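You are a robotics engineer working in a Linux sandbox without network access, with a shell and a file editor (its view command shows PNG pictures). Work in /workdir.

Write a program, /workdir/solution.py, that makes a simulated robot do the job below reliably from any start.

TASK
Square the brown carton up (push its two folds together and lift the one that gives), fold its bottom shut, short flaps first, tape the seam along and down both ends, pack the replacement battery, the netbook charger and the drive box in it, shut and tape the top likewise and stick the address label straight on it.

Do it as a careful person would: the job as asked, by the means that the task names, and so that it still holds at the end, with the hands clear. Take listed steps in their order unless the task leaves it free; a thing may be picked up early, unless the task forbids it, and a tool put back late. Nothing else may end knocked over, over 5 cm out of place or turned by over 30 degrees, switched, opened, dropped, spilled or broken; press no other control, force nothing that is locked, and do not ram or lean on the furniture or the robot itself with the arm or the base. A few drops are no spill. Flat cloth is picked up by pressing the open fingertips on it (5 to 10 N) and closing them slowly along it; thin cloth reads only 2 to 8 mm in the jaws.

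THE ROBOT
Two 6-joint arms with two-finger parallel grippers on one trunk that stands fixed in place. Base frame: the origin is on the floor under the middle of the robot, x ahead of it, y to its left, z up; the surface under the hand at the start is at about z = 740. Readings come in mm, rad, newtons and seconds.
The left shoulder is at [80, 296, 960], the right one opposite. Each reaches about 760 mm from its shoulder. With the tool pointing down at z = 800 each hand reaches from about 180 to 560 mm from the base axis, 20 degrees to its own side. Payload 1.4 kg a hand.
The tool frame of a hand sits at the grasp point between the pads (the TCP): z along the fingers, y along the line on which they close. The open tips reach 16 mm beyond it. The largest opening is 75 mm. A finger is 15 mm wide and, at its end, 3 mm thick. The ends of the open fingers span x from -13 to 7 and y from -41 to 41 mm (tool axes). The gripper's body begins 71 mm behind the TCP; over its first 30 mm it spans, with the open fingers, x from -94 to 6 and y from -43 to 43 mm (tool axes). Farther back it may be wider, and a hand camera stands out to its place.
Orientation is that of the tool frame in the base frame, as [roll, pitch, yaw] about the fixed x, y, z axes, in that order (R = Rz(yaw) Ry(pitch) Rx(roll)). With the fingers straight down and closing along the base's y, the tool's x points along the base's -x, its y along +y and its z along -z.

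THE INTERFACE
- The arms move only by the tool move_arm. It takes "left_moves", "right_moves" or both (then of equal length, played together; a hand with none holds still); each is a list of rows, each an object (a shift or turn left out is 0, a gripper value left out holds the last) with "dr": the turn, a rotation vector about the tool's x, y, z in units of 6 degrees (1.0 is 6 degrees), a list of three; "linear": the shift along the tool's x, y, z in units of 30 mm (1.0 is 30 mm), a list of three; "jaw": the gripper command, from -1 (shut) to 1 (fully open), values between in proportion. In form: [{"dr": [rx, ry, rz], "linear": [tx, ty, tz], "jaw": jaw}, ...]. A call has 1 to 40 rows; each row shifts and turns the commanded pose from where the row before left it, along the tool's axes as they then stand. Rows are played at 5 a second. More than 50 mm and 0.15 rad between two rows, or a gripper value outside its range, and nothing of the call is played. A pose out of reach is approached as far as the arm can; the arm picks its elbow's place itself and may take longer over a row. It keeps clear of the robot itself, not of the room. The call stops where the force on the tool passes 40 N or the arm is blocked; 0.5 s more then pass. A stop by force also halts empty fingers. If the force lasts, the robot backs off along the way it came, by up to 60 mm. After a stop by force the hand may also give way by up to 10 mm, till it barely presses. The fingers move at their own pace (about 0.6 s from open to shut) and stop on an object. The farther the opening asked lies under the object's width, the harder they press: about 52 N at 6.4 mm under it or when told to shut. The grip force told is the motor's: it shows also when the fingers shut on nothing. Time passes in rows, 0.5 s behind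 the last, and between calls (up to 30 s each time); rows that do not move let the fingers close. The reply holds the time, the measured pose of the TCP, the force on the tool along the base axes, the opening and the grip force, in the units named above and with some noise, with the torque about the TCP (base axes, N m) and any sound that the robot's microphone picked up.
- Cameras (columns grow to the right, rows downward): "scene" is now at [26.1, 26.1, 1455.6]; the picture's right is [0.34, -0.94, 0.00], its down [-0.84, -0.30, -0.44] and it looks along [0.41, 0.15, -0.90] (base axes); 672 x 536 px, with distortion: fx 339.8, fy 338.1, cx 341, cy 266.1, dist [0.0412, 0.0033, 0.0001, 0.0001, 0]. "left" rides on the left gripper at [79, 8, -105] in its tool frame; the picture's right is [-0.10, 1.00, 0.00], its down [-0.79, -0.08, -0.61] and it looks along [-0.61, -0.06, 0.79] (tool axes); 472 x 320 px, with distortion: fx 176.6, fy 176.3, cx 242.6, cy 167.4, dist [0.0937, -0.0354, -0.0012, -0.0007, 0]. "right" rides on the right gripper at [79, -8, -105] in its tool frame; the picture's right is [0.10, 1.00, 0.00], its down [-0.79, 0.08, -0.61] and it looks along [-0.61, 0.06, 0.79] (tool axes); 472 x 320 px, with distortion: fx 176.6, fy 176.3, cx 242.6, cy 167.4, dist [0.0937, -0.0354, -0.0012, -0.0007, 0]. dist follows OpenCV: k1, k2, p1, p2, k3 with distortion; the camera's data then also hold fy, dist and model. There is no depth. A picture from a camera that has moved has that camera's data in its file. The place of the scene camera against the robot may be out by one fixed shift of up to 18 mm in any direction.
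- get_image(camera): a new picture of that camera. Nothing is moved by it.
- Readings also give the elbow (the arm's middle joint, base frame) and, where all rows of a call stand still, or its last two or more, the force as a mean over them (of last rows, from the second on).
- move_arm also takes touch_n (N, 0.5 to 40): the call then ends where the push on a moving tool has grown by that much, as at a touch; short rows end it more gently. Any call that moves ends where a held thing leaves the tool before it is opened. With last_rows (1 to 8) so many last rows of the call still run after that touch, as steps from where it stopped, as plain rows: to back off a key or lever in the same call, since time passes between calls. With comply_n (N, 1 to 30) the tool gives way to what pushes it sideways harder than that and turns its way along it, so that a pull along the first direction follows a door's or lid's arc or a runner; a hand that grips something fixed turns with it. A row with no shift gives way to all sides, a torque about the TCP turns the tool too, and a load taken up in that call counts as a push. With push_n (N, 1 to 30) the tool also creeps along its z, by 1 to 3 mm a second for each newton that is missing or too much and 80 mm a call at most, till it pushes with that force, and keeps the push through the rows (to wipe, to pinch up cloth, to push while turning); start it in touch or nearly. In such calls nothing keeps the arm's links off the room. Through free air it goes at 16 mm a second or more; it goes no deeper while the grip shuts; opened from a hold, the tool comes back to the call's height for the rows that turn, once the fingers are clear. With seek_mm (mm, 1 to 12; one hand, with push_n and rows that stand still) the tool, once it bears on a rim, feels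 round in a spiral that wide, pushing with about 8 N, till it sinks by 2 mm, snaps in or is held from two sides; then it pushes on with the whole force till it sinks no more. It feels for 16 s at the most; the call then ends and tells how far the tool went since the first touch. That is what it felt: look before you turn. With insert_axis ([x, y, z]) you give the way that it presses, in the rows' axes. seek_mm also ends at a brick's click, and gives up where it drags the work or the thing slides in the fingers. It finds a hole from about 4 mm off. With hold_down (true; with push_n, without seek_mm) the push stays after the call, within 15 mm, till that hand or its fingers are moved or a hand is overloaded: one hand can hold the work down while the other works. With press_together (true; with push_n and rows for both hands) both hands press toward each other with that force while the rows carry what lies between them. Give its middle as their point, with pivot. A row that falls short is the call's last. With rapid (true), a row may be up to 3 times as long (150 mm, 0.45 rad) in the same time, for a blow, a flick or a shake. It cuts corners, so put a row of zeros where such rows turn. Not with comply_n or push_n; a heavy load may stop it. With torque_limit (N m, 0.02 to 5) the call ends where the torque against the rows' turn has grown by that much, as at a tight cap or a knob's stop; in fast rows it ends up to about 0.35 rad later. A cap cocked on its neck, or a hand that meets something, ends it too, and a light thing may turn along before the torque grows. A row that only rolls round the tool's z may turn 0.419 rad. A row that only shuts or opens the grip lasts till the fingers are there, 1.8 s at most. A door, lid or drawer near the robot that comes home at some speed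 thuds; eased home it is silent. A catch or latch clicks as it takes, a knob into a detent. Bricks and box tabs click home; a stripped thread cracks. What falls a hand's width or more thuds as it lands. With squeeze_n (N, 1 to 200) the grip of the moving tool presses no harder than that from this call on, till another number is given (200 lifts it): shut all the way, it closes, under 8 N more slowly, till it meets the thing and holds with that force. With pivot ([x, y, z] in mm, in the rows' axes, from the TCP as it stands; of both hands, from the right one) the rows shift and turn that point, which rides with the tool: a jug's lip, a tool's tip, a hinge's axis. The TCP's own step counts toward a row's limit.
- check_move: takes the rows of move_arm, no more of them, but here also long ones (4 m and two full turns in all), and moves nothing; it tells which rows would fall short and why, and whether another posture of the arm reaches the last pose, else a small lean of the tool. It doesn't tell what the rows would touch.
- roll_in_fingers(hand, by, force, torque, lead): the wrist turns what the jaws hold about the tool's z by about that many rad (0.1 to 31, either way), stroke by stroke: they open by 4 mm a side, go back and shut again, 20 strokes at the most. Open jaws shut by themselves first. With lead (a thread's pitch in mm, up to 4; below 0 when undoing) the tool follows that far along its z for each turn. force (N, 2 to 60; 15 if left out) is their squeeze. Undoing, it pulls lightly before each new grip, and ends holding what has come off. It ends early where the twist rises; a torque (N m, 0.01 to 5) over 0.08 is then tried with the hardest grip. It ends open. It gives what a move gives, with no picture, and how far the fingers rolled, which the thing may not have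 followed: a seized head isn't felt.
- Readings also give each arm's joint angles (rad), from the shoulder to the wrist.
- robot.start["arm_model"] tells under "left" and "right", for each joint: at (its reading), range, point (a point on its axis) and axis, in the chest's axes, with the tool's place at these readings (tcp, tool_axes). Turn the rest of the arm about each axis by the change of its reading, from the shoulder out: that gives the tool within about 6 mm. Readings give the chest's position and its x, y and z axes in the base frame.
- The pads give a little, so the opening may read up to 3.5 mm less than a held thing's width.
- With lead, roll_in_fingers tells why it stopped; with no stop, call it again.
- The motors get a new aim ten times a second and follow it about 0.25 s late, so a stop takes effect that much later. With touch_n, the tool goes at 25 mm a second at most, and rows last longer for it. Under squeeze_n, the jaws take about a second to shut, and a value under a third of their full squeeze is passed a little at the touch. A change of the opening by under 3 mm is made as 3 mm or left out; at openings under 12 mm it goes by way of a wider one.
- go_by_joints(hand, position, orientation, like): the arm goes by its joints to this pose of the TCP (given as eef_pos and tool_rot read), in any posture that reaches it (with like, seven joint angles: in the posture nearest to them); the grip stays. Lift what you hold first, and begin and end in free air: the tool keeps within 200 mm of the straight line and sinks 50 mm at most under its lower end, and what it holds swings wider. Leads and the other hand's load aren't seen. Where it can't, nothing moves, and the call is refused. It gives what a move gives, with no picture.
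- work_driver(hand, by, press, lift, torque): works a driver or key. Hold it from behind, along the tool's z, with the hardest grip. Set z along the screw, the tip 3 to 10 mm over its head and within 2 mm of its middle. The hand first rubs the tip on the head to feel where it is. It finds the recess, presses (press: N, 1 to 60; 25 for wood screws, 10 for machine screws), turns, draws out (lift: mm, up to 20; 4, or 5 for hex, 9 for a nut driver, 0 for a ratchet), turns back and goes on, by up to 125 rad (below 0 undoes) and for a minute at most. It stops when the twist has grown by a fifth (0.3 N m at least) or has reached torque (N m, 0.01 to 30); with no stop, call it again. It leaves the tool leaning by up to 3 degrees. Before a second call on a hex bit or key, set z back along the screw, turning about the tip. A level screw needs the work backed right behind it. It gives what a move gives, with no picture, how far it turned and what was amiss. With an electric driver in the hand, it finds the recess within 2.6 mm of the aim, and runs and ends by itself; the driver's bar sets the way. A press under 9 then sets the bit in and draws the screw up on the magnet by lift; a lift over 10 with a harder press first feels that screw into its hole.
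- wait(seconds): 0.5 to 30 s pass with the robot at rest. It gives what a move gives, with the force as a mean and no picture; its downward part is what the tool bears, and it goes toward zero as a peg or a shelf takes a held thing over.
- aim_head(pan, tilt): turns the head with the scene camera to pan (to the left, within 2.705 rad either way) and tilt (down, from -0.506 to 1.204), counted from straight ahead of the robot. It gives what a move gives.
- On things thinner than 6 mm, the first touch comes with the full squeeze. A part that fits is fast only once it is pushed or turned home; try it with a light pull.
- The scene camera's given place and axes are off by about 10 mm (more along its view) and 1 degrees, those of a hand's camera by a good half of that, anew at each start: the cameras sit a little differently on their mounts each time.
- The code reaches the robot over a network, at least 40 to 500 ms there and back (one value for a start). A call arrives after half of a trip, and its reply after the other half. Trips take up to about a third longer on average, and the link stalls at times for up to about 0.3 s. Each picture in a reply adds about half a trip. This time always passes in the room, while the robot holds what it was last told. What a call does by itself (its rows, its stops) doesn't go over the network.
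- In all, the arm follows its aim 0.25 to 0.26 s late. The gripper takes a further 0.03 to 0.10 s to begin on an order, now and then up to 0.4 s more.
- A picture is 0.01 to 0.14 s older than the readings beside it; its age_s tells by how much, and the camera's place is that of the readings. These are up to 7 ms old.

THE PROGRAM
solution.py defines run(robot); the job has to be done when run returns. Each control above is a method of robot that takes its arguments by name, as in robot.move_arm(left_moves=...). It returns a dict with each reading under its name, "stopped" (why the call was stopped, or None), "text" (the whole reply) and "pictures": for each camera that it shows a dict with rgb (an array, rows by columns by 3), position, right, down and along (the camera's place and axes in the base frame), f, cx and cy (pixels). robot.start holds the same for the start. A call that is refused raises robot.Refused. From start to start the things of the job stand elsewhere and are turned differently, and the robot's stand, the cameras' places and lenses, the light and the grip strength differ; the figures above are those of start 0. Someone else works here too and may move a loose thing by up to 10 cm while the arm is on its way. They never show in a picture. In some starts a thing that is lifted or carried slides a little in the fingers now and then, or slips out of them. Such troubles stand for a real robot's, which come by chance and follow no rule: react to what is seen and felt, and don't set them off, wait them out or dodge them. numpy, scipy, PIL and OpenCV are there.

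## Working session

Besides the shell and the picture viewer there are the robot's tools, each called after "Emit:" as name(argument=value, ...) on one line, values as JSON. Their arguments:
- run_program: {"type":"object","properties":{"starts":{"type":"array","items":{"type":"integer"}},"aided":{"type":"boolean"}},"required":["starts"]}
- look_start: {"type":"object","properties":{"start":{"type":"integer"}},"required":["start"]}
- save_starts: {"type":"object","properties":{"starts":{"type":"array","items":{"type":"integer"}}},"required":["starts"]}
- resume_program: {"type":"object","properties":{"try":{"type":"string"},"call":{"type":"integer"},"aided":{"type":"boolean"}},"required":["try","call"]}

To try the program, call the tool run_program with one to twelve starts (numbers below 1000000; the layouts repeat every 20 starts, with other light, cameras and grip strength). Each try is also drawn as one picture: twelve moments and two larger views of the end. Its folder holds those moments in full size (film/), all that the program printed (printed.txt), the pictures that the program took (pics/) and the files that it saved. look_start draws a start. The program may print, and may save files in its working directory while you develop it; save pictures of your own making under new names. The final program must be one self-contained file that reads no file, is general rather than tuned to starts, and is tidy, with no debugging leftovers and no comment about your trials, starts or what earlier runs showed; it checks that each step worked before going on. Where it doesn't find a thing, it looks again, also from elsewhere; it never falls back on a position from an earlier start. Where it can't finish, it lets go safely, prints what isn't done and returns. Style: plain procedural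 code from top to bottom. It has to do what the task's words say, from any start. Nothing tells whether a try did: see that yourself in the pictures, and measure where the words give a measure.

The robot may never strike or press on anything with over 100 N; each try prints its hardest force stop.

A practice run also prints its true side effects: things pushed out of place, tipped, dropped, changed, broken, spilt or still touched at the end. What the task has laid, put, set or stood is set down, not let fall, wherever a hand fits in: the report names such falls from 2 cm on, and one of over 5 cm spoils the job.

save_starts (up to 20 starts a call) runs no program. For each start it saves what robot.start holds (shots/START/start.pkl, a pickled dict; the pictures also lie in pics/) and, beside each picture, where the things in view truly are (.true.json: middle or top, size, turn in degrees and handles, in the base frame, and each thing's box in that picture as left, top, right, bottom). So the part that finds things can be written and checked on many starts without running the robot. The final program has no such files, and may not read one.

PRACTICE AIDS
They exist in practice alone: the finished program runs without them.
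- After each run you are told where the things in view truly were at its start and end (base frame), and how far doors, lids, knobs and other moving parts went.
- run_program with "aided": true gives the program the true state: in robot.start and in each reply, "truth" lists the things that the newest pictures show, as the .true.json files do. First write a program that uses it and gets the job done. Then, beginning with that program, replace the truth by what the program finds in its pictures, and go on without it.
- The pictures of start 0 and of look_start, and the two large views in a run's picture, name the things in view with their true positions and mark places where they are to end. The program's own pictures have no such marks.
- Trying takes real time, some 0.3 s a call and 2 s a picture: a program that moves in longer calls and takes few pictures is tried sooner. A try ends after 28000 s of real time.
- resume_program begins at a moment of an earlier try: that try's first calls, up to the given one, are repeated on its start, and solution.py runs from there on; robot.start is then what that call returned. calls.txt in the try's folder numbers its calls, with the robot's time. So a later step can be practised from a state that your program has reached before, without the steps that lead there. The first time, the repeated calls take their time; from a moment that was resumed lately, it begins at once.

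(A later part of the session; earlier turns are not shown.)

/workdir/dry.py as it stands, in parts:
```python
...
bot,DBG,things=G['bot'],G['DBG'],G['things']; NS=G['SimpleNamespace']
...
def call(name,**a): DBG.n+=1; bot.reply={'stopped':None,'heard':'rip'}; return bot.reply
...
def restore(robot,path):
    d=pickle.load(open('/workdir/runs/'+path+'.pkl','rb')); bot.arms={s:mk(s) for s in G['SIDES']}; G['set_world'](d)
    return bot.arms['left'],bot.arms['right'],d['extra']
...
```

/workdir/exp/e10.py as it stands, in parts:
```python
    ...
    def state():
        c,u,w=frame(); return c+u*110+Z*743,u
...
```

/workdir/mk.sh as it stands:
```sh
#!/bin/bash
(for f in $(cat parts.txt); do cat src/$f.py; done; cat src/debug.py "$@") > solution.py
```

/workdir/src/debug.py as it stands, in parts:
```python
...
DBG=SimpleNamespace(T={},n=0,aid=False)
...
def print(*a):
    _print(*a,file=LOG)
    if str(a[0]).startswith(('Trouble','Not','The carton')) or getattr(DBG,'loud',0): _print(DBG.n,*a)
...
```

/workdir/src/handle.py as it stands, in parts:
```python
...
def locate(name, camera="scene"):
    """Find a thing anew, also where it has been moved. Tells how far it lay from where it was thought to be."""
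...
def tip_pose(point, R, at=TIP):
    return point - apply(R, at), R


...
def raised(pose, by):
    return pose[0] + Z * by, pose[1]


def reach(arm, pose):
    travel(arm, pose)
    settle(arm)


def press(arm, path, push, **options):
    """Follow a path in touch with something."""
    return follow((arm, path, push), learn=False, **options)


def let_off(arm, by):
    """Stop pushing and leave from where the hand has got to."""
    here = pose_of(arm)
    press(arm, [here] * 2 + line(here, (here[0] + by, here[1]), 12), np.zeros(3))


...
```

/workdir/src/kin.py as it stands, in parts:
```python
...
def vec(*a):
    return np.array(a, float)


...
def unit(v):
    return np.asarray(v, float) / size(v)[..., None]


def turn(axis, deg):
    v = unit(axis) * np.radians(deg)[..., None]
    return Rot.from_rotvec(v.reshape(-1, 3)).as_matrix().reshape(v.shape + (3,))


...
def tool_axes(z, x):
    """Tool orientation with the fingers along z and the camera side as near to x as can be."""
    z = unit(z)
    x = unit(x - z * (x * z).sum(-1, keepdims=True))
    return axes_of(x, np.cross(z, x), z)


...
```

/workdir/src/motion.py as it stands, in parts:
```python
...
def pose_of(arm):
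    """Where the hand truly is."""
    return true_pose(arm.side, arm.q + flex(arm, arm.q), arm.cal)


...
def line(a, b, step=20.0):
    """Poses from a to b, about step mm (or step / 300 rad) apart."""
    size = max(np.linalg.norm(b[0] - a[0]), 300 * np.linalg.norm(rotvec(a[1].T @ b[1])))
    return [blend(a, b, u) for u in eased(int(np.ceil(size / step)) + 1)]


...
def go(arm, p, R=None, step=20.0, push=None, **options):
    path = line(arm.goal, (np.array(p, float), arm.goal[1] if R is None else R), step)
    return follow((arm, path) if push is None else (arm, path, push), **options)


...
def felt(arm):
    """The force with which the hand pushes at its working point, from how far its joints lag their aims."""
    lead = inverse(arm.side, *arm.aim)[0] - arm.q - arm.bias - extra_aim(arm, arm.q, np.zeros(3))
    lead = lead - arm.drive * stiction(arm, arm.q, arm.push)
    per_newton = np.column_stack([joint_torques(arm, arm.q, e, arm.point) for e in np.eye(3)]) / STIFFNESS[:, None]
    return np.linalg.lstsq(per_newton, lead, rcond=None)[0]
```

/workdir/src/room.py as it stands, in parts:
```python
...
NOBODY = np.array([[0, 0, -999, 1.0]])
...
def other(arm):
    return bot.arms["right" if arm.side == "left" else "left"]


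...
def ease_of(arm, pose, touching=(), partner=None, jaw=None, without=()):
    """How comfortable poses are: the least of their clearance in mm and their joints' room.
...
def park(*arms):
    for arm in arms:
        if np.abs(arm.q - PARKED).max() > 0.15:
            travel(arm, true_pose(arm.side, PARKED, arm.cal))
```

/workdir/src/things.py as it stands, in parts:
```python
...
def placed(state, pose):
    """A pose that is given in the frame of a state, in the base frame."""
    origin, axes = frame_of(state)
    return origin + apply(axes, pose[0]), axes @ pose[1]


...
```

```bash
cd /workdir; export OMP_NUM_THREADS=1 OPENBLAS_NUM_THREADS=1; python lay.py; cat dry.py; cat alldry.sh; python - <<'E'
from lay import *
for s in range(20):
    T=things(s); print(s,[(n[-7:],[int(x) for x in T[n]['centre'][:2]],int(T[n]['yaw'])) for n in ('carton leaflet','folded blue t-shirt') if n in T])
E
```

```text
"""dry-run solution.py without the simulator: arms go exactly to their goals, every look confirms the belief. usage: dry.py [layout]"""
import sys,pickle,glob,numpy as np,time
G={'__name__':'x'}; exec(open('solution.py').read(),G)
bot,DBG,things=G['bot'],G['DBG'],G['things']; NS=G['SimpleNamespace']
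def mk(side): return NS(side=side,bias=np.zeros(6),drive=np.zeros(6),cal=np.zeros(15),load=None,held=None,holds=(),push=np.zeros(3),point=G['TIP'],jaw=75.,width=75.,q=G['PARKED'].copy(),force=np.zeros(3))
def call(name,**a): DBG.n+=1; bot.reply={'stopped':None,'heard':'rip'}; return bot.reply
def follow(*moves,**k):
    DBG.n+=1; n=max(len(m[1]) for m in moves); wm,wg,wa,wt=99,99,99,99; bot.heard=getattr(bot,'heard',[])+['rip','snap']
    for i in range(n):
        for arm,path,*push in moves:
            if push: arm.push=np.array(push[0],float)
            arm.goal=path[min(i,len(path)-1)]; arm.q,m=G['joints_for'](arm,*arm.goal); wm=min(wm,np.degrees(m)); arm.aim=arm.goal; arm.width=max(arm.jaw,3)
        B=[G['body'](a,a.q) for a in bot.arms.values()]
        wa=min(wa,G['ball_gap'](*B).min()); wg=min(wg,*[G['trunk_gap'](a,a.q) for a in bot.arms.values()])
        wt=min([wt]+[G['thing_gap'](np.vstack(B),things[t]).min() for t in ('leaflet','feeder') if t in things])
    if wm<-4 or wg<3 or wa<22 or wt<3:
        f=sys._getframe(1); names=[]
        while f and len(names)<3: names.append(f.f_code.co_name); f=f.f_back
        print(f'   !! {DBG.n} {names} {[m[0].side[0] for m in moves]} margin {wm:.0f} trunk {wg:.0f} arms {wa:.0f} fixed {wt:.0f}',np.degrees(moves[0][0].q).round() if wm<2 else '')
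def set_jaw(arm,w,**k): arm.jaw=w; arm.width=max(w,sys._getframe(1).f_locals.get('width',0 if sys._getframe(1).f_code.co_name=='take_label' else 3))
def restore(robot,path):
    d=pickle.load(open('/workdir/runs/'+path+'.pkl','rb')); bot.arms={s:mk(s) for s in G['SIDES']}; G['set_world'](d)
    return bot.arms['left'],bot.arms['right'],d['extra']
def connect(robot):
    bot.arms={s:mk(s) for s in G['SIDES']}
    for a in bot.arms.values(): a.goal=a.aim=G['pose_of'](a)
    return bot.arms['left'],bot.arms['right']
def survey():
    exec(open('layouts.py').read(),G); G['glob']=glob; assert G['layout'](int(sys.argv[1]))
nop=lambda *a,**k:None
G.update(felt=lambda a:a.push+1e-3,call=call,follow=follow,restore=restore,set_jaw=set_jaw,connect=connect,survey=survey,look=nop,refit=lambda *a:0.7,grip_seen=lambda a,n,g,c:g,
  **{n:nop for n in 'snap checkpoint brief cshow settle tshow flapshow heldshow errs views lshow nearest laidshow'.split()})
if 'DRY' in G: G['DRY'](G)
DBG.dry=1; G['print']=print; bot.robot=NS(Refused=KeyboardInterrupt,start={}); bot.reply={}; t=time.time(); G['run'](bot.robot); print('dry end, calls',DBG.n,'cpu %.0f'%(time.time()-t))
#!/bin/bash
export OMP_NUM_THREADS=1 OPENBLAS_NUM_THREADS=1
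echo "$@" | tr ' ' '\n' | xargs -P2 -I{} sh -c 'python dry.py {} > tmp/d{}.txt 2>&1'
for s in "$@"; do echo "L$s moves $(grep -c '^move ' tmp/d$s.txt) $(tail -1 tmp/d$s.txt) | $(grep '^work' tmp/d$s.txt | cut -c1-70)"; grep '!!\|Trouble\|Not done\|Error' tmp/d$s.txt | grep -v "take_label.*fixed -\?[0-2] " | cut -c1-150 | head -6; done
0 [('leaflet', [701, 211], -87)]
1 []
2 [('leaflet', [708, 96], -90)]
3 []
4 [('leaflet', [709, 70], -90)]
5 []
6 []
7 [('leaflet', [725, 79], -91)]
8 [('leaflet', [709, 170], -90)]
9 []
10 []
11 []
12 []
13 []
14 []
15 []
16 []
17 []
18 []
19 []
```

View /workdir/tmp/m.png

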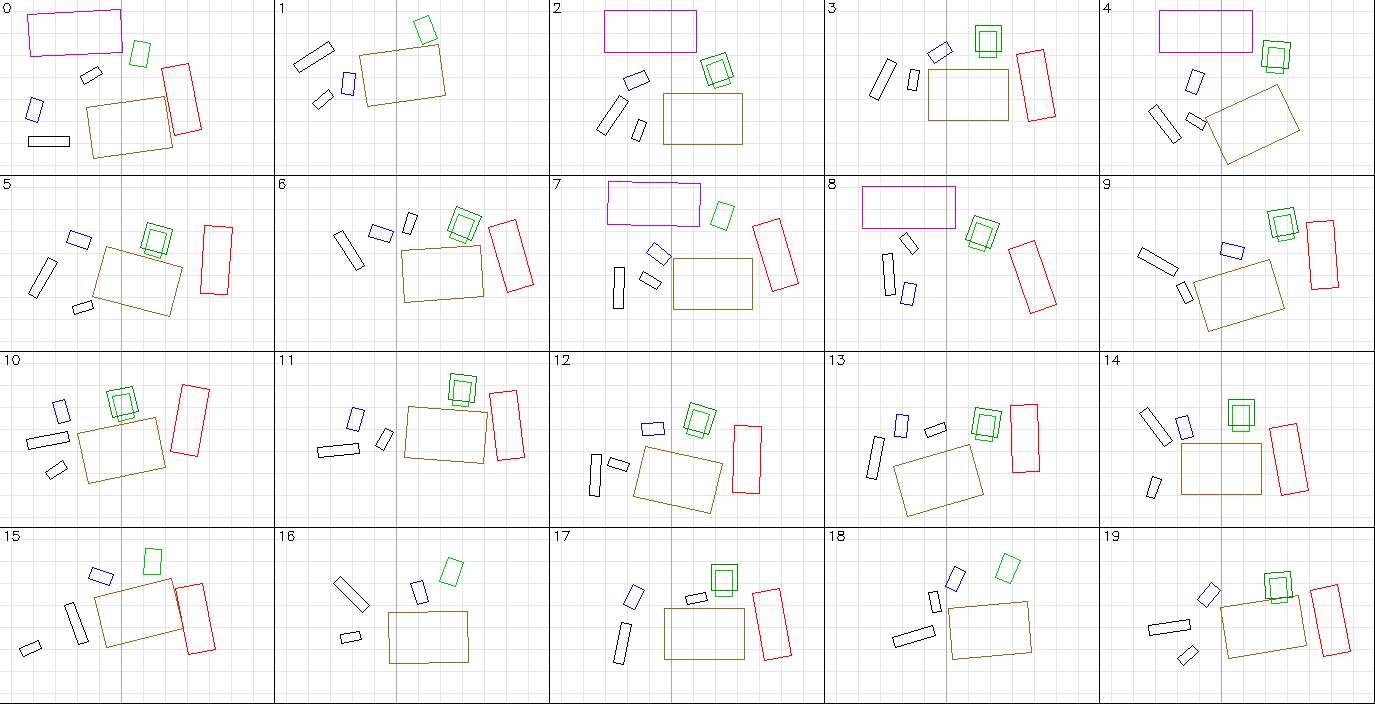

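```bash
cd /workdir; cat layouts.py; cat src/label.py; for s in 22 37; do echo == $s; awk '/===== 10/,/===== 13/' runs/081_start$s/log.txt | grep -v "^    [lr] p\|near\|s[012] [lr] p\|fit \|in hand" | cut -c1-170 | head -60; done
```

```text
"""layouts as perceived in earlier runs"""
def layout(s):
    things.clear()
    for r in sorted(glob.glob('/workdir/runs/*_start*/ck_survey.pkl'))[::-1]:
        if int(r.split('start')[1].split('/')[0])%20==s:
            d=pickle.load(open(r,'rb')); bot.table=d['bot']['table']
            for n,t in d['things'].items(): new_thing(n,*t['state'])
            return True
    if not os.path.exists(f'/workdir/tmp/ba{s}.pkl'): return False
    for n,st in pickle.load(open(f'/workdir/tmp/ba{s}.pkl','rb'))['states'].items(): new_thing(n.replace('flat ',''),*st)
    bot.table=(max(205,things['leaflet'].state[0]-600),things['leaflet'].state[1]+260); return True
def top_view(extra=(),label=''):
    k=.3; im=np.full((int(750*k),int(1150*k),3),255,np.uint8); px=lambda p:np.int32(np.round(np.c_[(500-p[:,1])*k,(850-p[:,0])*k]))
    cv2.polylines(im,[px(np.array([[bot.table[0],-700],[bot.table[0],bot.table[1]],[900,bot.table[1]]]))],0,(150,150,150)); cv2.polylines(im,[px(np.array([[160,-425],[160,425]]))],0,(0,0,0))
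    for parts,col in [(parts_of(t),{'carton':(30,100,160),'gun':(0,0,255),'feeder':(0,140,0)}.get(n,(0,0,0))) for n,t in things.items()]+list(extra):
        for p in parts: cv2.polylines(im,[cv2.convexHull(px(balls_of([p])))],1,col,1)
    cv2.putText(im,label,(2,im.shape[0]-3),0,.38,(0,0,200)); return im

# ---------------------------------------------------------------- the label
# It is pinched at the end that sticks out of the feeder, and laid along the seam. A label's frame has y toward its free end.

FREE = 98.0                                     # its length beyond the fingertips
PIN = 30.0


def pinch_at(camera_side, pitch, y, z):
    return tip_pose(vec(0, y, z), pinching(camera_side, Z, pitch)[1])


def peeling_poses(camera_side, pitch):
    """The hand before the feeder, at the label and on its way off with it, in the feeder's frame."""
    return [pinch_at(camera_side, pitch, y - 67, z + 75) for y, z in ((-34, 5), (0, 2), (-4, 14), (-20, 35), (-50, 70), (-55, 135))]


def sticking_poses(camera_side, pitch):
    """The hand that brings the label's free end down on the carton and swings down about it, in the label's frame there."""
    return [pinch_at(camera_side, pitch, 57 - FREE * np.cos(a), 4 + FREE * np.sin(a) + up)
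            for a, up in zip(np.radians(np.r_[pitch + 12, np.linspace(pitch + 12, 0, 13)]), [40] + [0] * 13)]


def leaving_poses(camera_side, pitch):
    """The hand that slips off the label once that is pressed on."""
    return [pinch_at(camera_side, pitch, 57 - FREE + y, 4 + z) for y, z in ((0, 3), (-8, 5), (-16, 6), (-30, 10), (-45, 28))]


def on_top(spot, pose):
    """A pose in the frame of a label that lies at a spot of the shut carton."""
    return placed(things["carton"].state, raised(placed(spot, pose), 97 - TABLE))


def fingertips(spot, R, y, z=0):
    return on_top(spot, tip_pose(vec(0, y, z) + Z * 7.5 * np.abs(R[..., 2, :1]), R))


def pinner(arm, spot, partner):
    """The ease and the orientation of the hand that pins the label's free end down while the other lets go of it."""
    R = tools((0, 15, 30, 45, 55), 20, 30)
    ease = np.minimum(*[ease_of(arm, fingertips(spot, R, PIN, z), ("carton",), partner, 0) for z in (0, 45)])
    k = np.argmax(np.minimum(ease, 15) - tilt_of(R) / 15)
    return ease[k], R[k]


def presser(spot):
    """The arm that presses the label on, and its orientation with the fingertips side by side."""
    R, options = tools((0, 15, 30, 42), 30, 30), []
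    R = R[np.abs(R[:, 2, 1]) < 0.01]
    for arm in bot.arms.values():
        ease = np.min([ease_of(arm, fingertips(spot, R, y, z), ("carton",), NOBODY, 36) for y in (-48, 48) for z in (0, 35)], axis=0)
        score = np.minimum(ease, 15) + 8 * np.abs(R[:, 0, 1]) - tilt_of(R) / 15
        options.append((score.max(), arm, R[score.argmax()]))
    return max(options, key=lambda option: option[0])[1:]


def label_plan():
    """The ease, the arm, the side of its camera and its pitch to take the label with, the spot for it, the pitch there and the other hand's orientation."""
    options = []
    for arm in bot.arms.values():
        for camera_side in (1, -1):
            taking = max((min(ease_of(arm, placed(things["feeder"].state, stacked(peeling_poses(camera_side, pitch))), ("feeder",), NOBODY, 30, ITEMS).min(), 18)
                          - abs(pitch - 35) / 5, pitch) for pitch in range(25, 56, 5))
            for y, way, pitch in grid_of((-22, 22), (-90, 90), (35, 45)):
                spot = vec(0, y, way)
                poses = on_top(spot, stacked(sticking_poses(camera_side, pitch) + leaving_poses(camera_side, pitch)))
                ease = ease_of(arm, poses, ("carton",), NOBODY, 10).min()
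                if ease > 0:
                    pressing, R = pinner(other(arm), spot, body(arm, joints_for(arm, *picked(poses, [-5, -1]))[0], 10).reshape(-1, 4))
                    options.append((min(ease, taking[0], pressing) - pitch / 10, arm, camera_side, taking[1], spot, pitch, R))
    return max(options, key=lambda option: option[0], default=(-99,))


def take_label(arm, camera_side, pitch):
    feeder = things["feeder"]
    park(other(arm))
    arm.jaw = 30
    for _ in range(3):
        reach(arm, placed(feeder.state, peeling_poses(camera_side, pitch)[0]))
        if locate("feeder", arm.side) < 20:
            break
    tshow('feeder')
    before, at, *away = [placed(feeder.state, pose) for pose in peeling_poses(camera_side, pitch)]
    go(arm, *before, step=6)
    settle(arm)
    go(arm, *at, step=5)
    set_jaw(arm, 0, squeeze_n=40); brief(arm)
    if arm.width > 2.5:
        set_jaw(arm, 30)
        go(arm, *before, step=6, learn=False)
        raise Trouble("the jaws caught the feeder")
    follow((arm, sum((line(a, b, 6) for a, b in zip([at] + away, away)), [])), learn=False)
    arm.holds = np.array([(x, 0, z, 12) for x in (-30, 0, 30) for z in (30, 70, 105)], float)


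def dab(arm, spot, R, y):
    go(arm, *fingertips(spot, R, y, 16), step=8)
    go(arm, *fingertips(spot, R, y, 2), step=6, learn=False)
    press(arm, [fingertips(spot, R, y)] * 3, -Z * 8); brief(arm)


def stick_label(arm, camera_side, spot, pitch, R):
    helper = other(arm)
    for _ in range(3):
        reach(arm, on_top(spot, sticking_poses(camera_side, pitch)[0]))
        if still_there("carton"):
            break
    above, first, *arc = [on_top(spot, pose) for pose in sticking_poses(camera_side, pitch)]
    go(arm, *above, step=8)
    go(arm, *raised(first, 12), step=6)
    settle(arm); lshow()
    follow((arm, line(arm.goal, first, 4) + arc), learn=False); brief(arm); lshow()
    arm.holds = ()
    helper.jaw = 0
    reach(helper, fingertips(spot, R, PIN, 45))
    dab(helper, spot, R, PIN)
    arm.jaw = 8
    off = [on_top(spot, pose) for pose in leaving_poses(camera_side, pitch)]
    follow((arm, [raised(arc[-1], z) for z in (1, 2, 3)] + sum((line(a, b, 4) for a, b in zip(off, off[1:])), [])), learn=False); lshow()
    park(arm)
    let_off(helper, Z * 35)


def press_label(spot):
    arm, R = presser(spot)
    park(other(arm))
    arm.jaw = 36
    reach(arm, fingertips(spot, R, 12, 35))
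    for y in (12, -10, -30, -48, 30, 48):
        dab(arm, spot, R, y)
        let_off(arm, Z * 16)
    go(arm, *raised(arm.goal, 20))


def check_label(spot):
    """Find the label on the carton and see that it lies along the seam."""
    locate("carton")
    place, axes = on_top(spot, (np.zeros(3), np.eye(3)))
    yaw = things["carton"].state[2] + spot[2]
    label = SimpleNamespace(name="label", state=vec(*place[:2], yaw), model=[part(Z * 97.5, (38, 57, 0.2), WHITE)])
    fit = refit(look("scene"), label, 35)
    print('label fit',fit,label.state,place,yaw); lshow()
    if fit < 0.42 or abs(label.state[2] - yaw) > 10:
        raise Trouble("the label does not lie straight on the carton")


def label():
    if label_plan()[0] < -3:
        slide("carton", facing(things["carton"].state, bot.work), [Z * 97], 75, 10)
    ease, *plan = label_plan()
    if ease < -10:
        raise Trouble("the label can't be brought to the carton")
    arm, camera_side, taking_pitch, spot, pitch, R = plan
    print('label',round(ease),arm.side,*plan[1:5],R[:,2],R[:,1])
    take_label(arm, camera_side, taking_pitch)
    stick_label(arm, camera_side, spot, pitch, R)
    press_label(spot)
    check_label(spot)
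== 22
===== 10 pack it t 1222.0
pack battery [-0. 32.] left [np.float64(7.0), np.float64(-47.0), np.float64(7.0), np.float64(-387.0)]
take battery left 45.9
#597 out c [388.  72. 787.] 77.0 n [  0   0 100] btf:-4 lw:87
   true in carton [ 5.7 57.2 16. ] -176.3932657897128 0
pack charger [-58. -13.] right [np.float64(8.0), np.float64(9.0), np.float64(8.0), np.float64(9.0)]
take charger right 39.7
#633 out c [383.  82. 787.] 73.0 n [  0   0 100] btf:-4 lw:87
   true in carton [-55.8 -13.8  21. ] -180.79639462127352 0
pack drive box [ 50. -18.] left [np.float64(7.0), np.float64(-89.0), np.float64(7.0), np.float64(-337.0)]
take drive box left 55.4
#667 out c [382.  80. 787.] 73.0 n [  0   0 100] btf:-4 lw:87
   true in carton [ 51.1 -18.3  18. ] -178.70318300787235 0
#668 done c [382.  80. 787.] 73.0 n [  0   0 100] btf:-4 lw:87
== checkpoint 11 call 668
===== 11 fold the top's short flaps t 1469.3
tools 25 [ 5.  0. -9.] [-9.  0. -5.] [-5. -0. -9.] [ 9.  0. -5.]
#696 sh140 c [382.  80. 787.] 73.0 n [  0   0 100] btf:-4 ltf:146 lw:87 rtf:138
     [138.6 140. ] [ 0.9  3.7 -3.2] [ 2. -4.  3.] [-0.4 -2.9 -4.3] [-3.  1.  1.]
#698 sh148 c [382.  80. 787.] 73.0 n [  0   0 100] btf:-4 ltf:146 lw:87 rtf:138
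     [140.5 144.8] [ 1.6  4.8 -5.3] [-0. -9.  7.] [-0.8 -4.  -4. ] [0. 6. 4.]
#700 sh148 c [382.  80. 787.] 73.0 n [  0   0 100] btf:-4 ltf:146 lw:87 rtf:138
     [140.5 146.1] [ 1.6  4.8 -5.3] [-0. -9.  7.] [-0.9 -4.5 -3.7] [-1.  5.  2.]
#704 off c [382.  80. 787.] 73.0 n [  0   0 100] btf:-4 ltf:88 lw:87 rtf:82
#705 done c [382.  80. 787.] 73.0 n [  0   0 100] btf:-4 ltf:88 lw:87 rtf:82
== checkpoint 12 call 705
===== 12 fold the top's long flaps t 1533.7
drag [383.   82.2 252.9] [440.  60. 340.] left -1.0 -1.0 -10.0 0.0 132 12
#723 dragged c [434.  56. 788.] 160.0 n [  0   0 100] btf:-4 ltf:88 lw:87 rtf:82
tools 26 [ 4. -6. -7.] [-9. -1. -4.] [ 0.  7. -7.] [ 9. -4. -4.]
#746 lg15 c [434.  56. 787.] 160.0 n [  0   0 100] ftf:21 ltf:87 lw:87 rtf:82
     [ 1.8  6.  -2.2] [6. 7. 9.] [-2.6 -7.2  0.1] [ 1.  1. -2.]
#750 lg34 c [434.  56. 787.] 160.0 n [  0   0 100] ftf:34 ltf:88 lw:87 rtf:82
     [ 1.   3.9 -4.5] [ 5.  7. 11.] [-1.7 -5.   0.1] [ 0.  1. -1.]
#753 lg55 c [434.  56. 787.] 160.0 n [  0   0 100] ftf:52 ltf:88 lw:87 rtf:85
     [-0.2  1.5 -5.8] [ 6. 10. 11.] [-1.2 -3.4  0.3] [-0.  1. -2.]
#761 off c [434.  54. 787.] 159.0 n [  0   0 100] btf:-3 ftf:51 ltf:88 lw:87 rtf:84
#770 lg15 c [432.  55. 788.] 160.0 n [  0   0 100] btf:13 ftf:51 ltf:88 lw:87 rtf:85
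     [-3.2 -6.8 -1.7] [ 2.  0. -1.] [ 3.   8.  -1.1] [-1. -4. -3.]
  [771] STOP stopped in row 4 (right hand): the arm was blocked; the commanded pose is now the measured one
#773 off c [432.  56. 788.] 160.0 n [  0   0 100] btf:6 ftf:51 ltf:88 lw:88 rtf:85
Trouble: a long flap did not go down
tools 26 [ 4. -6. -7.] [-9. -1. -4.] [ 0.  7. -7.] [ 9. -4. -4.]
#793 lg15 c [432.  56. 788.] 160.0 n [  0   0 100] btf:16 ftf:50 ltf:88 lw:88 rtf:85
     [-2.3 -5.  -1.1] [ 1.  1. -1.] [ 1.9  5.4 -0.2] [-2. -1. -3.]
#797 lg34 c [432.  56. 787.] 160.0 n [  0   0 100] btf:36 ftf:50 ltf:88 lw:88 rtf:87
     [-2.7 -5.5 -3. ] [ 1. -0. -2.] [ 2.3  6.3 -1. ] [-1. -2. -1.]
#800 lg55 c [432.  56. 788.] 160.0 n [  0   0 100] btf:53 ftf:50 ltf:88 lw:88 rtf:88
     [-2.5 -4.4 -5.2] [2. 2. 1.] [ 1.3  3.5 -0.3] [-1. -1. -2.]
#808 off c [432.  56. 787.] 160.0 n [  0   0 100] btf:51 ftf:50 ltf:88 lw:88 rtf:88
#810 done c [432.  56. 787.] 160.0 n [  0   0 100] btf:51 ftf:50 ltf:88 lw:88 rtf:88
== checkpoint 13 call 810
===== 13 tape the top t 1730.2
== 37
===== 10 pack it t 1220.9
drag [404.2 -35.1 286. ] [400.    0.  247.5] left -1.0 -1.0 -10.0 0.0 82 7
#579 dragged c [394.   0. 791.] -112.0 n [  3  -1 100] ftf:-2 lw:87
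pack battery [-0. 32.] left [np.float64(7.0), np.float64(4.0), np.float64(7.0), np.float64(-205.0)]
take battery left 45.7
#630 out c [402.  -6. 787.] -109.0 n [  0   0 100] ftf:-2 lw:87
   true in carton [-0.9 57.2 16. ] -356.2490749466022 0
pack charger [-58. -13.] left [np.float64(8.0), np.float64(9.0), np.float64(8.0), np.float64(4.0)]
take charger left 39.6
Trouble: the left arm finds no free way
#657  charger true [242.0, 118.0, 754.0] 81.0 0 mine [243.3 114.   81.2]
pack charger [-58. -13.] left [np.float64(6.0), np.float64(9.0), np.float64(6.0), np.float64(4.0)]
take charger left 39.6
#701 out c [398. -14. 787.] -108.0 n [  0   0 100] ftf:-3 lw:87
   true in carton [-49.3 -14.5  21. ] -358.2684852512954 0
pack drive box [ 50. -18.] left [np.float64(7.0), np.float64(-75.0), np.float64(7.0), np.float64(-470.0)]
take drive box left 54.7
#739 out c [398. -14. 787.] -108.0 n [  0   0 100] ftf:-3 lw:87
   true in carton [ 46.1 -20.9  18. ] -178.6166841818858 0
#740 done c [398. -14. 787.] -108.0 n [  0   0 100] ftf:-3 lw:87
== checkpoint 11 call 740
===== 11 fold the top's short flaps t 1621.5
tools 27 [ 5.  0. -9.] [-9.  0. -5.] [-5. -0. -9.] [ 9.  0. -5.]
#768 sh140 c [398. -14. 787.] -108.0 n [  0   0 100] ftf:-3 ltf:138 lw:87 rtf:146
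     [140. 140.] [ 1.6  3.  -4. ] [ 0. -2.  3.] [-0.3 -2.8 -3.4] [-3.  1.  0.]
#770 sh148 c [398. -14. 787.] -108.0 n [  0   0 100] ftf:-3 ltf:138 lw:87 rtf:146
     [141.1 145.4] [ 2.2  3.9 -4.9] [-1. -8.  7.] [-0.1 -3.5 -3.9] [0. 6. 3.]
#772 sh148 c [398. -14. 787.] -108.0 n [  0   0 100] ftf:-3 ltf:138 lw:87 rtf:146
     [141.  145.6] [ 2.5  4.8 -5.4] [ 1. -9.  7.] [-0.4 -4.3 -3.6] [0. 6. 3.]
#776 off c [398. -14. 787.] -108.0 n [  0   0 100] ftf:-3 ltf:82 lw:87 rtf:88
#777 done c [398. -14. 787.] -108.0 n [  0   0 100] ftf:-3 ltf:82 lw:87 rtf:88
== checkpoint 12 call 777
===== 12 fold the top's long flaps t 1686.5
drag [399.7 -15.  251.4] [440. -60. 335.] left -1.0 -1.0 -30.0 0.0 120 11
#797 dragged c [432. -62. 787.] -25.0 n [  0   0 100] ftf:-3 ltf:82 lw:87 rtf:88
  [798] left hand out of reach, approached as far as the arm can: row 1 (row 1: the arm can't take that pose from this posture; short by 0.0 mm and 0.087 rad)
  [799] left hand out of reach, approached as far as the arm can: row 6 (row 6: the arm can't take that pose from this posture; short by 9.0 mm and 0.0 rad)
drag [454.1 -45.  346. ] [440. -60. 335.] right -1.0 -1.0 0.0 0.0 52 4
#817 dragged c [442. -53. 787.] -26.0 n [  0   0 100] ftf:-3 ltf:82 lw:87 rtf:87
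tools 26 [ 4. -6. -7.] [-9. -5. -0.] [ 0.  7. -7.] [ 9. -4. -4.]
#840 lg15 c [442. -53. 787.] -26.0 n [  0   0 100] btf:16 ltf:82 lw:87 rtf:87
     [ 2.8  6.1 -1.4] [3. 2. 3.] [-3.6 -6.7 -0. ] [ 3.  1. -1.]
#844 lg34 c [441. -54. 787.] -26.0 n [  0   0 100] btf:33 ltf:82 lw:87 rtf:88
     [ 1.3  3.7 -3.4] [3. 5. 6.] [-2.3 -4.2 -0.1] [ 3.  1. -0.]
#847 lg55 c [441. -54. 787.] -26.0 n [  0   0 100] btf:49 ltf:84 lw:87 rtf:88
     [ 1.8  3.  -6.9] [4. 5. 8.] [-1.9 -3.3 -0.1] [ 3.  1. -0.]
#855 off c [436. -60. 787.] -27.0 n [  0   0 100] btf:51 ltf:84 lw:87 rtf:88
#865 lg15 c [438. -56. 787.] -27.0 n [  0   0 100] btf:51 ftf:13 ltf:85 lw:87 rtf:88
     [-3.5 -7.8 -2. ] [ 1.  2. -1.] [ 4.1  8.6 -1.1] [-2. -4. -3.]
#869 lg34 c [438. -54. 787.] -28.0 n [  0   0 100] btf:51 ftf:36 ltf:87 lw:88 rtf:88
     [-3.  -5.3 -3.9] [-1. -1.  0.] [ 3.3  6.1 -0.8] [-3. -1. -2.]
#872 lg55 c [438. -54. 788.] -28.0 n [  0   0 100] btf:51 ftf:56 ltf:88 lw:88 rtf:88
     [-1.9 -4.4 -6.2] [-1. -1.  1.] [ 2.7  4.6 -0.8] [-3. -1. -2.]
#880 off c [438. -53. 788.] -28.0 n [  0   0 100] btf:51 ftf:51 ltf:88 lw:88 rtf:88
#882 done c [438. -53. 788.] -28.0 n [  0   0 100] btf:51 ftf:51 ltf:88 lw:88 rtf:88
== checkpoint 13 call 882
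===== 13 tape the top t 1879.7
```

```bash
cd /workdir; for s in 31 29 22 37; do echo == $s;  awk '/===== 2/,/===== 3/' runs/081_start$s/log.txt | grep -v "th25\|th70\|th90\|th100" | awk '/^    [lr] p/{if(keep>0){print;keep--};next} /th15/{keep=2} /th45|over/{keep=0} {print}' | cut -c1-140 | head -44; done
```

```text
== 31
===== 2 square the carton up t 334.8
   fit carton right 0.66 [ 467.1 -153.7  -92.9]
#169 lift c [ 474. -227.  746.] -94.0 n [100  -6   0] 
#171 lift c [ 474. -227.  746.] -94.0 n [100  -6   0] 
#173 lift c [ 474. -227.  746.] -94.0 n [100  -6   0] 
#175 lift c [ 474. -227.  746.] -94.0 n [100  -6   0] 
#177 th15 c [ 474. -227.  746.] -94.0 n [100  -6   0] 
    r p [ 439.3 -304.2  822.3] err [-16.2  76.1  13.3] [14.6  5.7 -0.4] felt [ 1.1 -0.1  0.4] F [ 0.  0. -3.] w 49.9
    l p [457.8 -98.2 787. ] err [-15.5 -65.4  28.8] [-12.4  -1.4  -5.1] felt [0.1 1.  1.2] F [ 1. -2.  0.] w 0.0
#181 th45 c [ 474. -227.  746.] -94.0 n [100  -6   0] 
   fit carton right 0.68 [ 468.1 -156.2  -93.4]
#209 lift c [ 474. -227.  746.] -94.0 n [100  -7   0] 
#211 lift c [ 474. -227.  746.] -94.0 n [100  -7   0] 
#213 lift c [ 474. -227.  746.] -94.0 n [100  -7   0] 
#215 lift c [ 474. -227.  746.] -94.0 n [100  -7   0] 
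#217 th15 c [ 474. -227.  746.] -94.0 n [100  -7   0] 
    r p [ 440.7 -306.3  819.1] err [-13.9  76.4  12.7] [14.8  5.5  0. ] felt [ 1.2 -0.3  0.4] F [-0. -0. -2.] w 49.9
    l p [460.6 -98.9 786.1] err [-14.7 -63.4  26.7] [-12.1  -0.9  -4.6] felt [0.1 0.6 1.1] F [ 2. -1.  1.] w 0.0
#221 th45 c [ 474. -227.  746.] -94.0 n [100  -7   0] 
#248 lift c [ 474. -228.  746.] -94.0 n [100  -6   0] 
#250 lift c [ 474. -228.  746.] -94.0 n [100  -6   0] 
#252 lift c [ 474. -228.  746.] -94.0 n [100  -6   0] 
#254 lift c [ 474. -228.  746.] -94.0 n [100  -6   0] 
#256 th15 c [ 474. -228.  746.] -94.0 n [100  -6   0] 
    r p [ 439.7 -309.7  819. ] err [-13.5  74.1  11.3] [14.6  5.4 -0.5] felt [ 1.1 -0.2  0.6] F [ 1. -1. -3.] w 49.9
    l p [457.8 -97.1 783.3] err [-18.5 -60.4  23.6] [-11.5  -0.5  -4.9] felt [0.1 0.4 1.3] F [ 3. -1.  1.] w 0.0
#260 th45 c [ 474. -228.  746.] -94.0 n [100  -6   0] 
Trouble: the carton does not open
   fit carton right 0.49 0.59 0.59 [ 469.7 -154.4  -94.9]
#296 lift c [ 476. -220.  746.] -94.0 n [100  -8   0] 
  [297] STOP stopped in row 5 (left hand): the arm was blocked (hand on something outside); the commanded pose is now the measured one
#298 lift c [ 474. -220.  747.] -95.0 n [100  -8   0] 
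#300 lift c [ 475. -222.  750.] -96.0 n [100 -10   0] lw:5
#302 lift c [ 473. -221.  758.] -96.0 n [ 99 -10   0] lw:11
#304 th15 c [ 474. -220.  761.] -96.0 n [ 99 -10   0] lw:14
    r p [ 445.8 -378.   804.5] err [-4.4  2.4 -0.2] [ 0.5  1.2 -0.1] felt [ 1.8 13.4 -1.4] F [ -0. -16.  -0.] w 51.1
    l p [481.1 -35.9 759. ] err [ 1.  -2.1  0.6] [-0.4 -0.1 -0.2] felt [ -0.9 -13.7  -0.1] F [-4. 17.  3.] w 0.0
#308 th45 c [ 474. -202.  792.] -95.0 n [100  -9   0] lw:43
#318 over c [ 482. -106.  793.] -95.0 n [100  -9   0] lw:135
#326 done c [ 478. -159.  814.] -95.0 n [100  -8   0] lw:89
== checkpoint 3 call 326
===== 3 stand it bottom up t 681.4
== 29
===== 2 square the carton up t 335.6
   fit carton left 0.67 [298.2 -21.4 -72.8]
#153 slid c [312. -80. 746.] -73.0 n [96 29  0] 
   fit carton left 0.25 0.30 0.27 [323.6 -21.1 -79.2]
   fit carton scene 0.62 0.81 [300.9 -14.6 -73.5]
#174 slid c [312. -80. 746.] -73.0 n [96 28  0] 
   fit carton left 0.23 0.25 0.35 [315.9 -19.1 -76.7]
   fit carton scene 0.61 0.84 [303.3 -13.4 -73.8]
   fit carton left 0.64 [303.7 -16.9 -73.9]
#194 slid c [312. -80. 746.] -73.0 n [96 27  0] 
   fit carton left 0.24 0.27 0.29 [318.1 -19.2 -77.7]
   fit carton scene 0.62 0.80 [304.  -13.6 -74.3]
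  [207] left hand out of reach, approached as far as the arm can: row 5 (row 5: the arm would meet the robot's body; short by 6.0 mm and 0.0
  [210] left hand out of reach, approached as far as the arm can: row 2 (row 2: the arm would meet the robot's body; short by 5.0 mm and 0.0
#218 lift c [312. -80. 746.] -73.0 n [96 27  0] 
#220 lift c [312. -80. 746.] -73.0 n [96 27  0] 
#222 lift c [312. -80. 746.] -73.0 n [96 27  0] 
#224 lift c [312. -80. 746.] -73.0 n [96 27  0] 
#226 th15 c [312. -80. 746.] -73.0 n [96 27  0] 
    r p [ 331.4 -181.2  826.3] err [-34.9  51.4  14.2] [12.2  9.8 -2.2] felt [ 1.2 -0.1  0.6] F [ 1. -0. -3.] w 50.9
    l p [301.9  59.5 812.3] err [ 31.2 -42.4  34.2] [-12.   -7.3  -2.1] felt [0.2 1.4 1.9] F [ 0. -1.  1.] w 0.0
#230 th45 c [312. -80. 746.] -73.0 n [96 27  0] 
#254 slid c [315. -80. 746.] -73.0 n [97 26  0] 
   fit carton left 0.23 0.28 0.38 [322.6 -16.7 -76.7]
   fit carton scene 0.68 [311.7 -12.9 -75.7]
   fit carton left 0.66 [311.8 -18.3 -75. ]
#276 slid c [315. -80. 746.] -73.0 n [97 25  0] 
   fit carton left 0.23 0.30 0.27 [330.5 -20.5 -80.9]
   fit carton scene 0.43 0.71 [313.3 -13.3 -75.5]
   fit carton left 0.70 [314.6 -15.2 -74.9]
#295 slid c [316. -80. 746.] -73.0 n [97 25  0] 
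   fit carton left 0.25 0.27 0.34 [320.  -20.1 -78.7]
   fit carton scene 0.57 0.80 [313.9 -13.  -75.7]
  [316] left hand out of reach, approached as far as the arm can: row 2 (row 2: the arm would meet the robot's body; short by 7.0 mm and 0.0
#325 lift c [314. -77. 746.] -73.0 n [97 26  0] 
#327 lift c [314. -78. 746.] -73.0 n [97 25  0] 
  [328] STOP stopped in row 7 (right hand): the arm was blocked (hand on something outside); the commanded pose is now the measured one
#329 lift c [314. -78. 752.] -73.0 n [97 25  0] lw:6
  [330] STOP stopped in row 9 (right hand): the arm was blocked (hand on something outside); the commanded pose is now the measured one
#331 lift c [314. -77. 756.] -73.0 n [97 25  0] lw:6
#333 th15 c [314. -76. 759.] -73.0 n [97 25  0] lw:12
    r p [ 372.1 -229.6  798.4] err [-0.3 -1.7 -4.5] [-0.5  0.1  0.1] felt [-3.5 13.8  1.2] F [  3. -17.  -1.] w 50.2
    l p [283.6 109.5 758. ] err [-3.4  2.1 -1.8] [0.8 0.8 0. ] felt [  4.  -14.6  -0. ] F [-2. 14.  0.] w 0.0
#337 th45 c [317. -54. 794.] -76.0 n [97 25  0] lw:45
== 22
===== 2 square the carton up t 324.1
   fit leaflet scene 0.69 [711.8  96.8 -89.8]
   fit carton right 0.67 [307.7 -72.8 -88.8]
#156 lift c [ 312. -144.  746.] -90.0 n [100   1   0] 
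#158 lift c [ 312. -144.  746.] -90.0 n [100   1   0] 
#160 lift c [ 312. -143.  752.] -90.0 n [100   1   0] lw:6
#162 lift c [ 312. -142.  757.] -90.0 n [100   0   0] lw:11
#164 th15 c [ 312. -142.  760.] -90.0 n [100   0   0] lw:13
    r p [ 311.9 -300.9  800.8] err [-0.8 -1.2 -1.5] [ 0.1  0.4 -0. ] felt [-0.  13.6 -0.5] F [  1. -17.  -2.] w 51.0
    l p [303.8  49.8 757.3] err [-1.3  1.6  0.1] [ 0.2  0.2 -0.4] felt [  0.5 -14.8  -0.9] F [ 4. 11. -6.] w 0.0
#168 th45 c [ 312. -125.  792.] -90.0 n [100   0   0] lw:42
#178 over c [312. -30. 793.] -90.0 n [100   0   0] lw:135
#186 done c [310. -80. 814.] -90.0 n [100   1   0] lw:90
== checkpoint 3 call 186
===== 3 stand it bottom up t 425.6
== 37
===== 2 square the carton up t 329.8
#161 lift c [ 370. -150.  746.] -90.0 n [100   0   0] 
#163 lift c [ 370. -150.  746.] -90.0 n [100   0   0] 
#165 lift c [ 370. -150.  751.] -90.0 n [100   0   0] lw:5
#167 lift c [ 370. -149.  756.] -90.0 n [100  -1   0] lw:10
#169 th15 c [ 370. -148.  760.] -90.0 n [100  -1   0] lw:13
    r p [ 376.1 -311.8  801.2] err [ 0.7 -2.4 -1.3] [-0.7 -0.  -0.1] felt [-0.  14.2 -1. ] F [ -0. -15.  -0.] w 51.1
    l p [371.9  40.5 757.3] err [-1.8  1.9 -1. ] [ 0.1  0.2 -0.5] felt [  0.4 -14.3  -0.4] F [-7. 17.  3.] w 0.0
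#173 th45 c [ 370. -132.  791.] -91.0 n [100  -1   0] lw:42
#183 over c [370. -32. 793.] -91.0 n [100  -1   0] lw:135
#191 done c [366. -88. 814.] -89.0 n [100   1   0] lw:90
== checkpoint 3 call 191
===== 3 stand it bottom up t 436.1
```

```bash
cd /workdir; export OMP_NUM_THREADS=1 OPENBLAS_NUM_THREADS=1; grep "checkpoint 2" runs/081_start{29,31,32}/log.txt; cat > exp/k1.py <<'E'
def run(robot):
    L,R=restore(robot,'081_start29/ck_2')[:2]; DBG.aid=True; DBG.loud=0
    park(L,R); locate('carton'); c=things['carton']
    def truth():
        call('get_image',camera='scene'); call('get_image',camera='left'); call('get_image',camera='right'); t=DBG.T['brown carton']; return vec(*t['centre'][:2],t['yaw'])
    k=0
    for arm,force,jaw,tx,ty,az in [(L,5,75,0,0,0),(L,10,75,0,0,0),(L,16,75,0,0,0),(L,10,0,0,0,0),(L,10,75,0,15,0),(L,10,75,0,-15,0),(L,10,75,0,30,0),(L,10,75,0,-30,0),(R,10,75,0,0,0),(R,5,75,0,0,0),(R,10,0,0,0,0),(R,10,75,15,0,0),(R,10,75,0,0,90)]:
        Rt=turn(Z,az)@tool_axes(-Z,X*(1 if arm is L else -1))@turn(X,tx)@turn(Y,ty)
        park(other(arm)); arm.jaw=jaw
        pose=tip_pose(vec(70,20,10)+Z*7.5*abs(Rt[2,0]),Rt); start=placed(c.state,pose); d=vec(25,0,0) if c.state[0]<335 else vec(-25,0,0)
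        if ease_of(arm,start,('carton','table'),NOBODY)<0: print('skip',force,jaw,tx,ty); continue
        reach(arm,raised(start,40)); a=truth(); end=start[0]+d,start[1]
        go(arm,*raised(start,8),step=10); press(arm,line(arm.goal,start,4)+[start]*2,-Z*force); p0=pose_of(arm)[0]
        press(arm,line(start,end,7),(unit(d)/2-Z)*force); p1=pose_of(arm)[0]; f=felt(arm)
        press(arm,[pose_of(arm)]*2,-Z*force*.8); let_off(arm,Z*50); b=truth(); c.state[:3]+=b-a
        print('exp',arm.side,force,jaw,tx,ty,az,'z',(p0-start[0])[2].round(1),'hand',(p1-p0).round(),'carton',b-a,'felt',f)
E
./mk.sh exp/k1.py
```

```text
runs/081_start29/log.txt:== checkpoint 2 call 136
runs/081_start31/log.txt:== checkpoint 2 call 142
runs/081_start32/log.txt:== checkpoint 2 call 141
```

Emit:
resume_program(try="081_start29", call=136, aided=true)

```text
start 29: the program ran to its end; ended at 433 s after 70 calls; force stops 0; side effects: none; picture: runs/082_start29/film.png
truly, at the start (base frame, mm): brown carton middle [289.0, -14.0, 742.0], turned -73.0 degrees; replacement battery middle [461.0, 287.0, 749.0], turned 60.0 degrees; brown carton inside top [251.0, -25.0, 813.0], turned -73.0 degrees; netbook charger middle [324.0, 166.0, 754.0], turned -153.0 degrees; drive box middle [512.0, -49.0, 751.0], turned 77.0 degrees; address label middle [616.0, -285.0, 815.0], turned -80.0 degrees; brown carton back wall middle [331.0, -147.0, 751.0], turned to 178.0 degrees (shut 90.0, open 0.0); brown carton back bottom flap middle [253.0, -171.0, 751.0], turned to 0.0 degrees (shut 90.0, open 0.0); brown carton back top flap middle [408.0, -123.0, 751.0], turned to 0.0 degrees (shut 90.0, open 0.0); brown carton front bottom flap middle [211.0, -38.0, 742.0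], turned to 0.0 degrees (shut 90.0, open 0.0); brown carton left wall middle [277.0, 25.0, 748.0], turned to 2.0 degrees (shut 90.0, open 0.0); brown carton front top flap middle [366.0, 11.0, 742.0], turned to 0.0 degrees (shut 90.0, open 0.0); brown carton left bottom flap middle [203.0, 2.0, 748.0], turned to 0.0 degrees (shut 90.0, open 0.0); brown carton left top flap middle [351.0, 48.0, 748.0], turned to 0.0 degrees (shut 90.0, open 0.0); label feeder middle [641.0, -280.0, 777.0], turned -80.0 degrees; red tape gun middle [494.0, -459.0, 769.0], turned 4.0 degrees
truly, at the end (base frame, mm): replacement battery middle [524.0, 291.0, 749.0], turned -8.0 degrees; brown carton inside top [374.0, -15.0, 814.0], turned -85.0 degrees; netbook charger middle [242.0, 242.0, 754.0], turned -108.0 degrees; drive box middle [587.0, -103.0, 751.0], turned 66.0 degrees; address label middle [616.0, -285.0, 815.0], turned -80.0 degrees; brown carton front bottom flap middle [332.0, -18.0, 742.0], turned to -0.0 degrees (shut 90.0, open 0.0); brown carton back bottom flap middle [344.0, -157.0, 750.0], turned to 0.5 degrees (shut 90.0, open 0.0); brown carton left bottom flap middle [333.0, 22.0, 748.0], turned to 0.4 degrees (shut 90.0, open 0.0); brown carton back wall middle [425.0, -151.0, 751.0], turned to 178.0 degrees (shut 90.0, open 0.0); brown carton left wall middle [410.0, 29.0, 748.0], turned to 2.0 degrees (shut 90.0, open 0.0); brown carton front top flap middle [494.0, -4.0, 742.0], turned to 0.1 degrees (shut 90.0, open 0.0); brown carton back top flap middle [506.0, -144.0, 750.0], turned to 0.4 degrees (shut 90.0, open 0.0); brown carton left top flap middle [487.0, 35.0, 748.0], turned to 0.0 degrees (shut 90.0, open 0.0); label feeder middle [641.0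, -280.0, 777.0], turned -80.0 degrees; carton leaflet middle [759.0, 70.0, 873.0], turned -90.0 degrees
truly, parts that move: brown carton back wall turns from 90 (shut) to 0 (open) degrees: 178 at the start, 178 to 178 on the way, 178 at the end; brown carton back bottom flap turns from 90 (shut) to 0 (open) degrees: 0 at the start, 0 to 0.5 on the way, 0.5 at the end; brown carton back top flap turns from 90 (shut) to 0 (open) degrees: 0 at the start, 0 to 0.5 on the way, 0.4 at the end; brown carton front bottom flap turns from 90 (shut) to 0 (open) degrees: 0 at the start, 0 to 0.1 on the way, -0 at the end; brown carton left wall turns from 90 (shut) to 0 (open) degrees: 2 at the start, 2 to 2 on the way, 2 at the end; brown carton front top flap turns from 90 (shut) to 0 (open) degrees: 0 at the start, 0 to 0.1 on the way, 0.1 at the end; brown carton left bottom flap turns from 90 (shut) to 0 (open) degrees: 0 at the start, 0 to 0.4 on the way, 0.4 at the end; brown carton left top flap turns from 90 (shut) to 0 (open) degrees: 0 at the start, 0 to 0 on the way, 0 at the end
```

```bash
cd /workdir; grep -v "fit " runs/082_start29/log.txt | cut -c1-170
```

```text
skip 5 75 0 0
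skip 10 75 0 0
skip 16 75 0 0
skip 10 0 0 0
skip 10 75 0 15
skip 10 75 0 -15
skip 10 75 0 30
skip 10 75 0 -30
exp right 10 75 0 0 0 z 4.1 hand [22. -1. -0.] carton [0. 0. 0.] felt [  5.8   1.5 -13.4]
exp right 5 75 0 0 0 z 4.3 hand [23.  1. -0.] carton [0. 0. 0.] felt [ 3.2  1.1 -8.1]
exp right 10 0 0 0 0 z 4.1 hand [40. -1.  0.] carton [0. 0. 0.] felt [  4.    1.5 -12. ]
exp right 10 75 15 0 0 z 12.3 hand [ 3. -5.  4.] carton [0. 0. 0.] felt [  6.3   1.5 -16.4]
exp right 10 75 0 0 90 z 3.8 hand [23. -1.  1.] carton [0. 0. 0.] felt [  5.2   0.4 -12.3]
```

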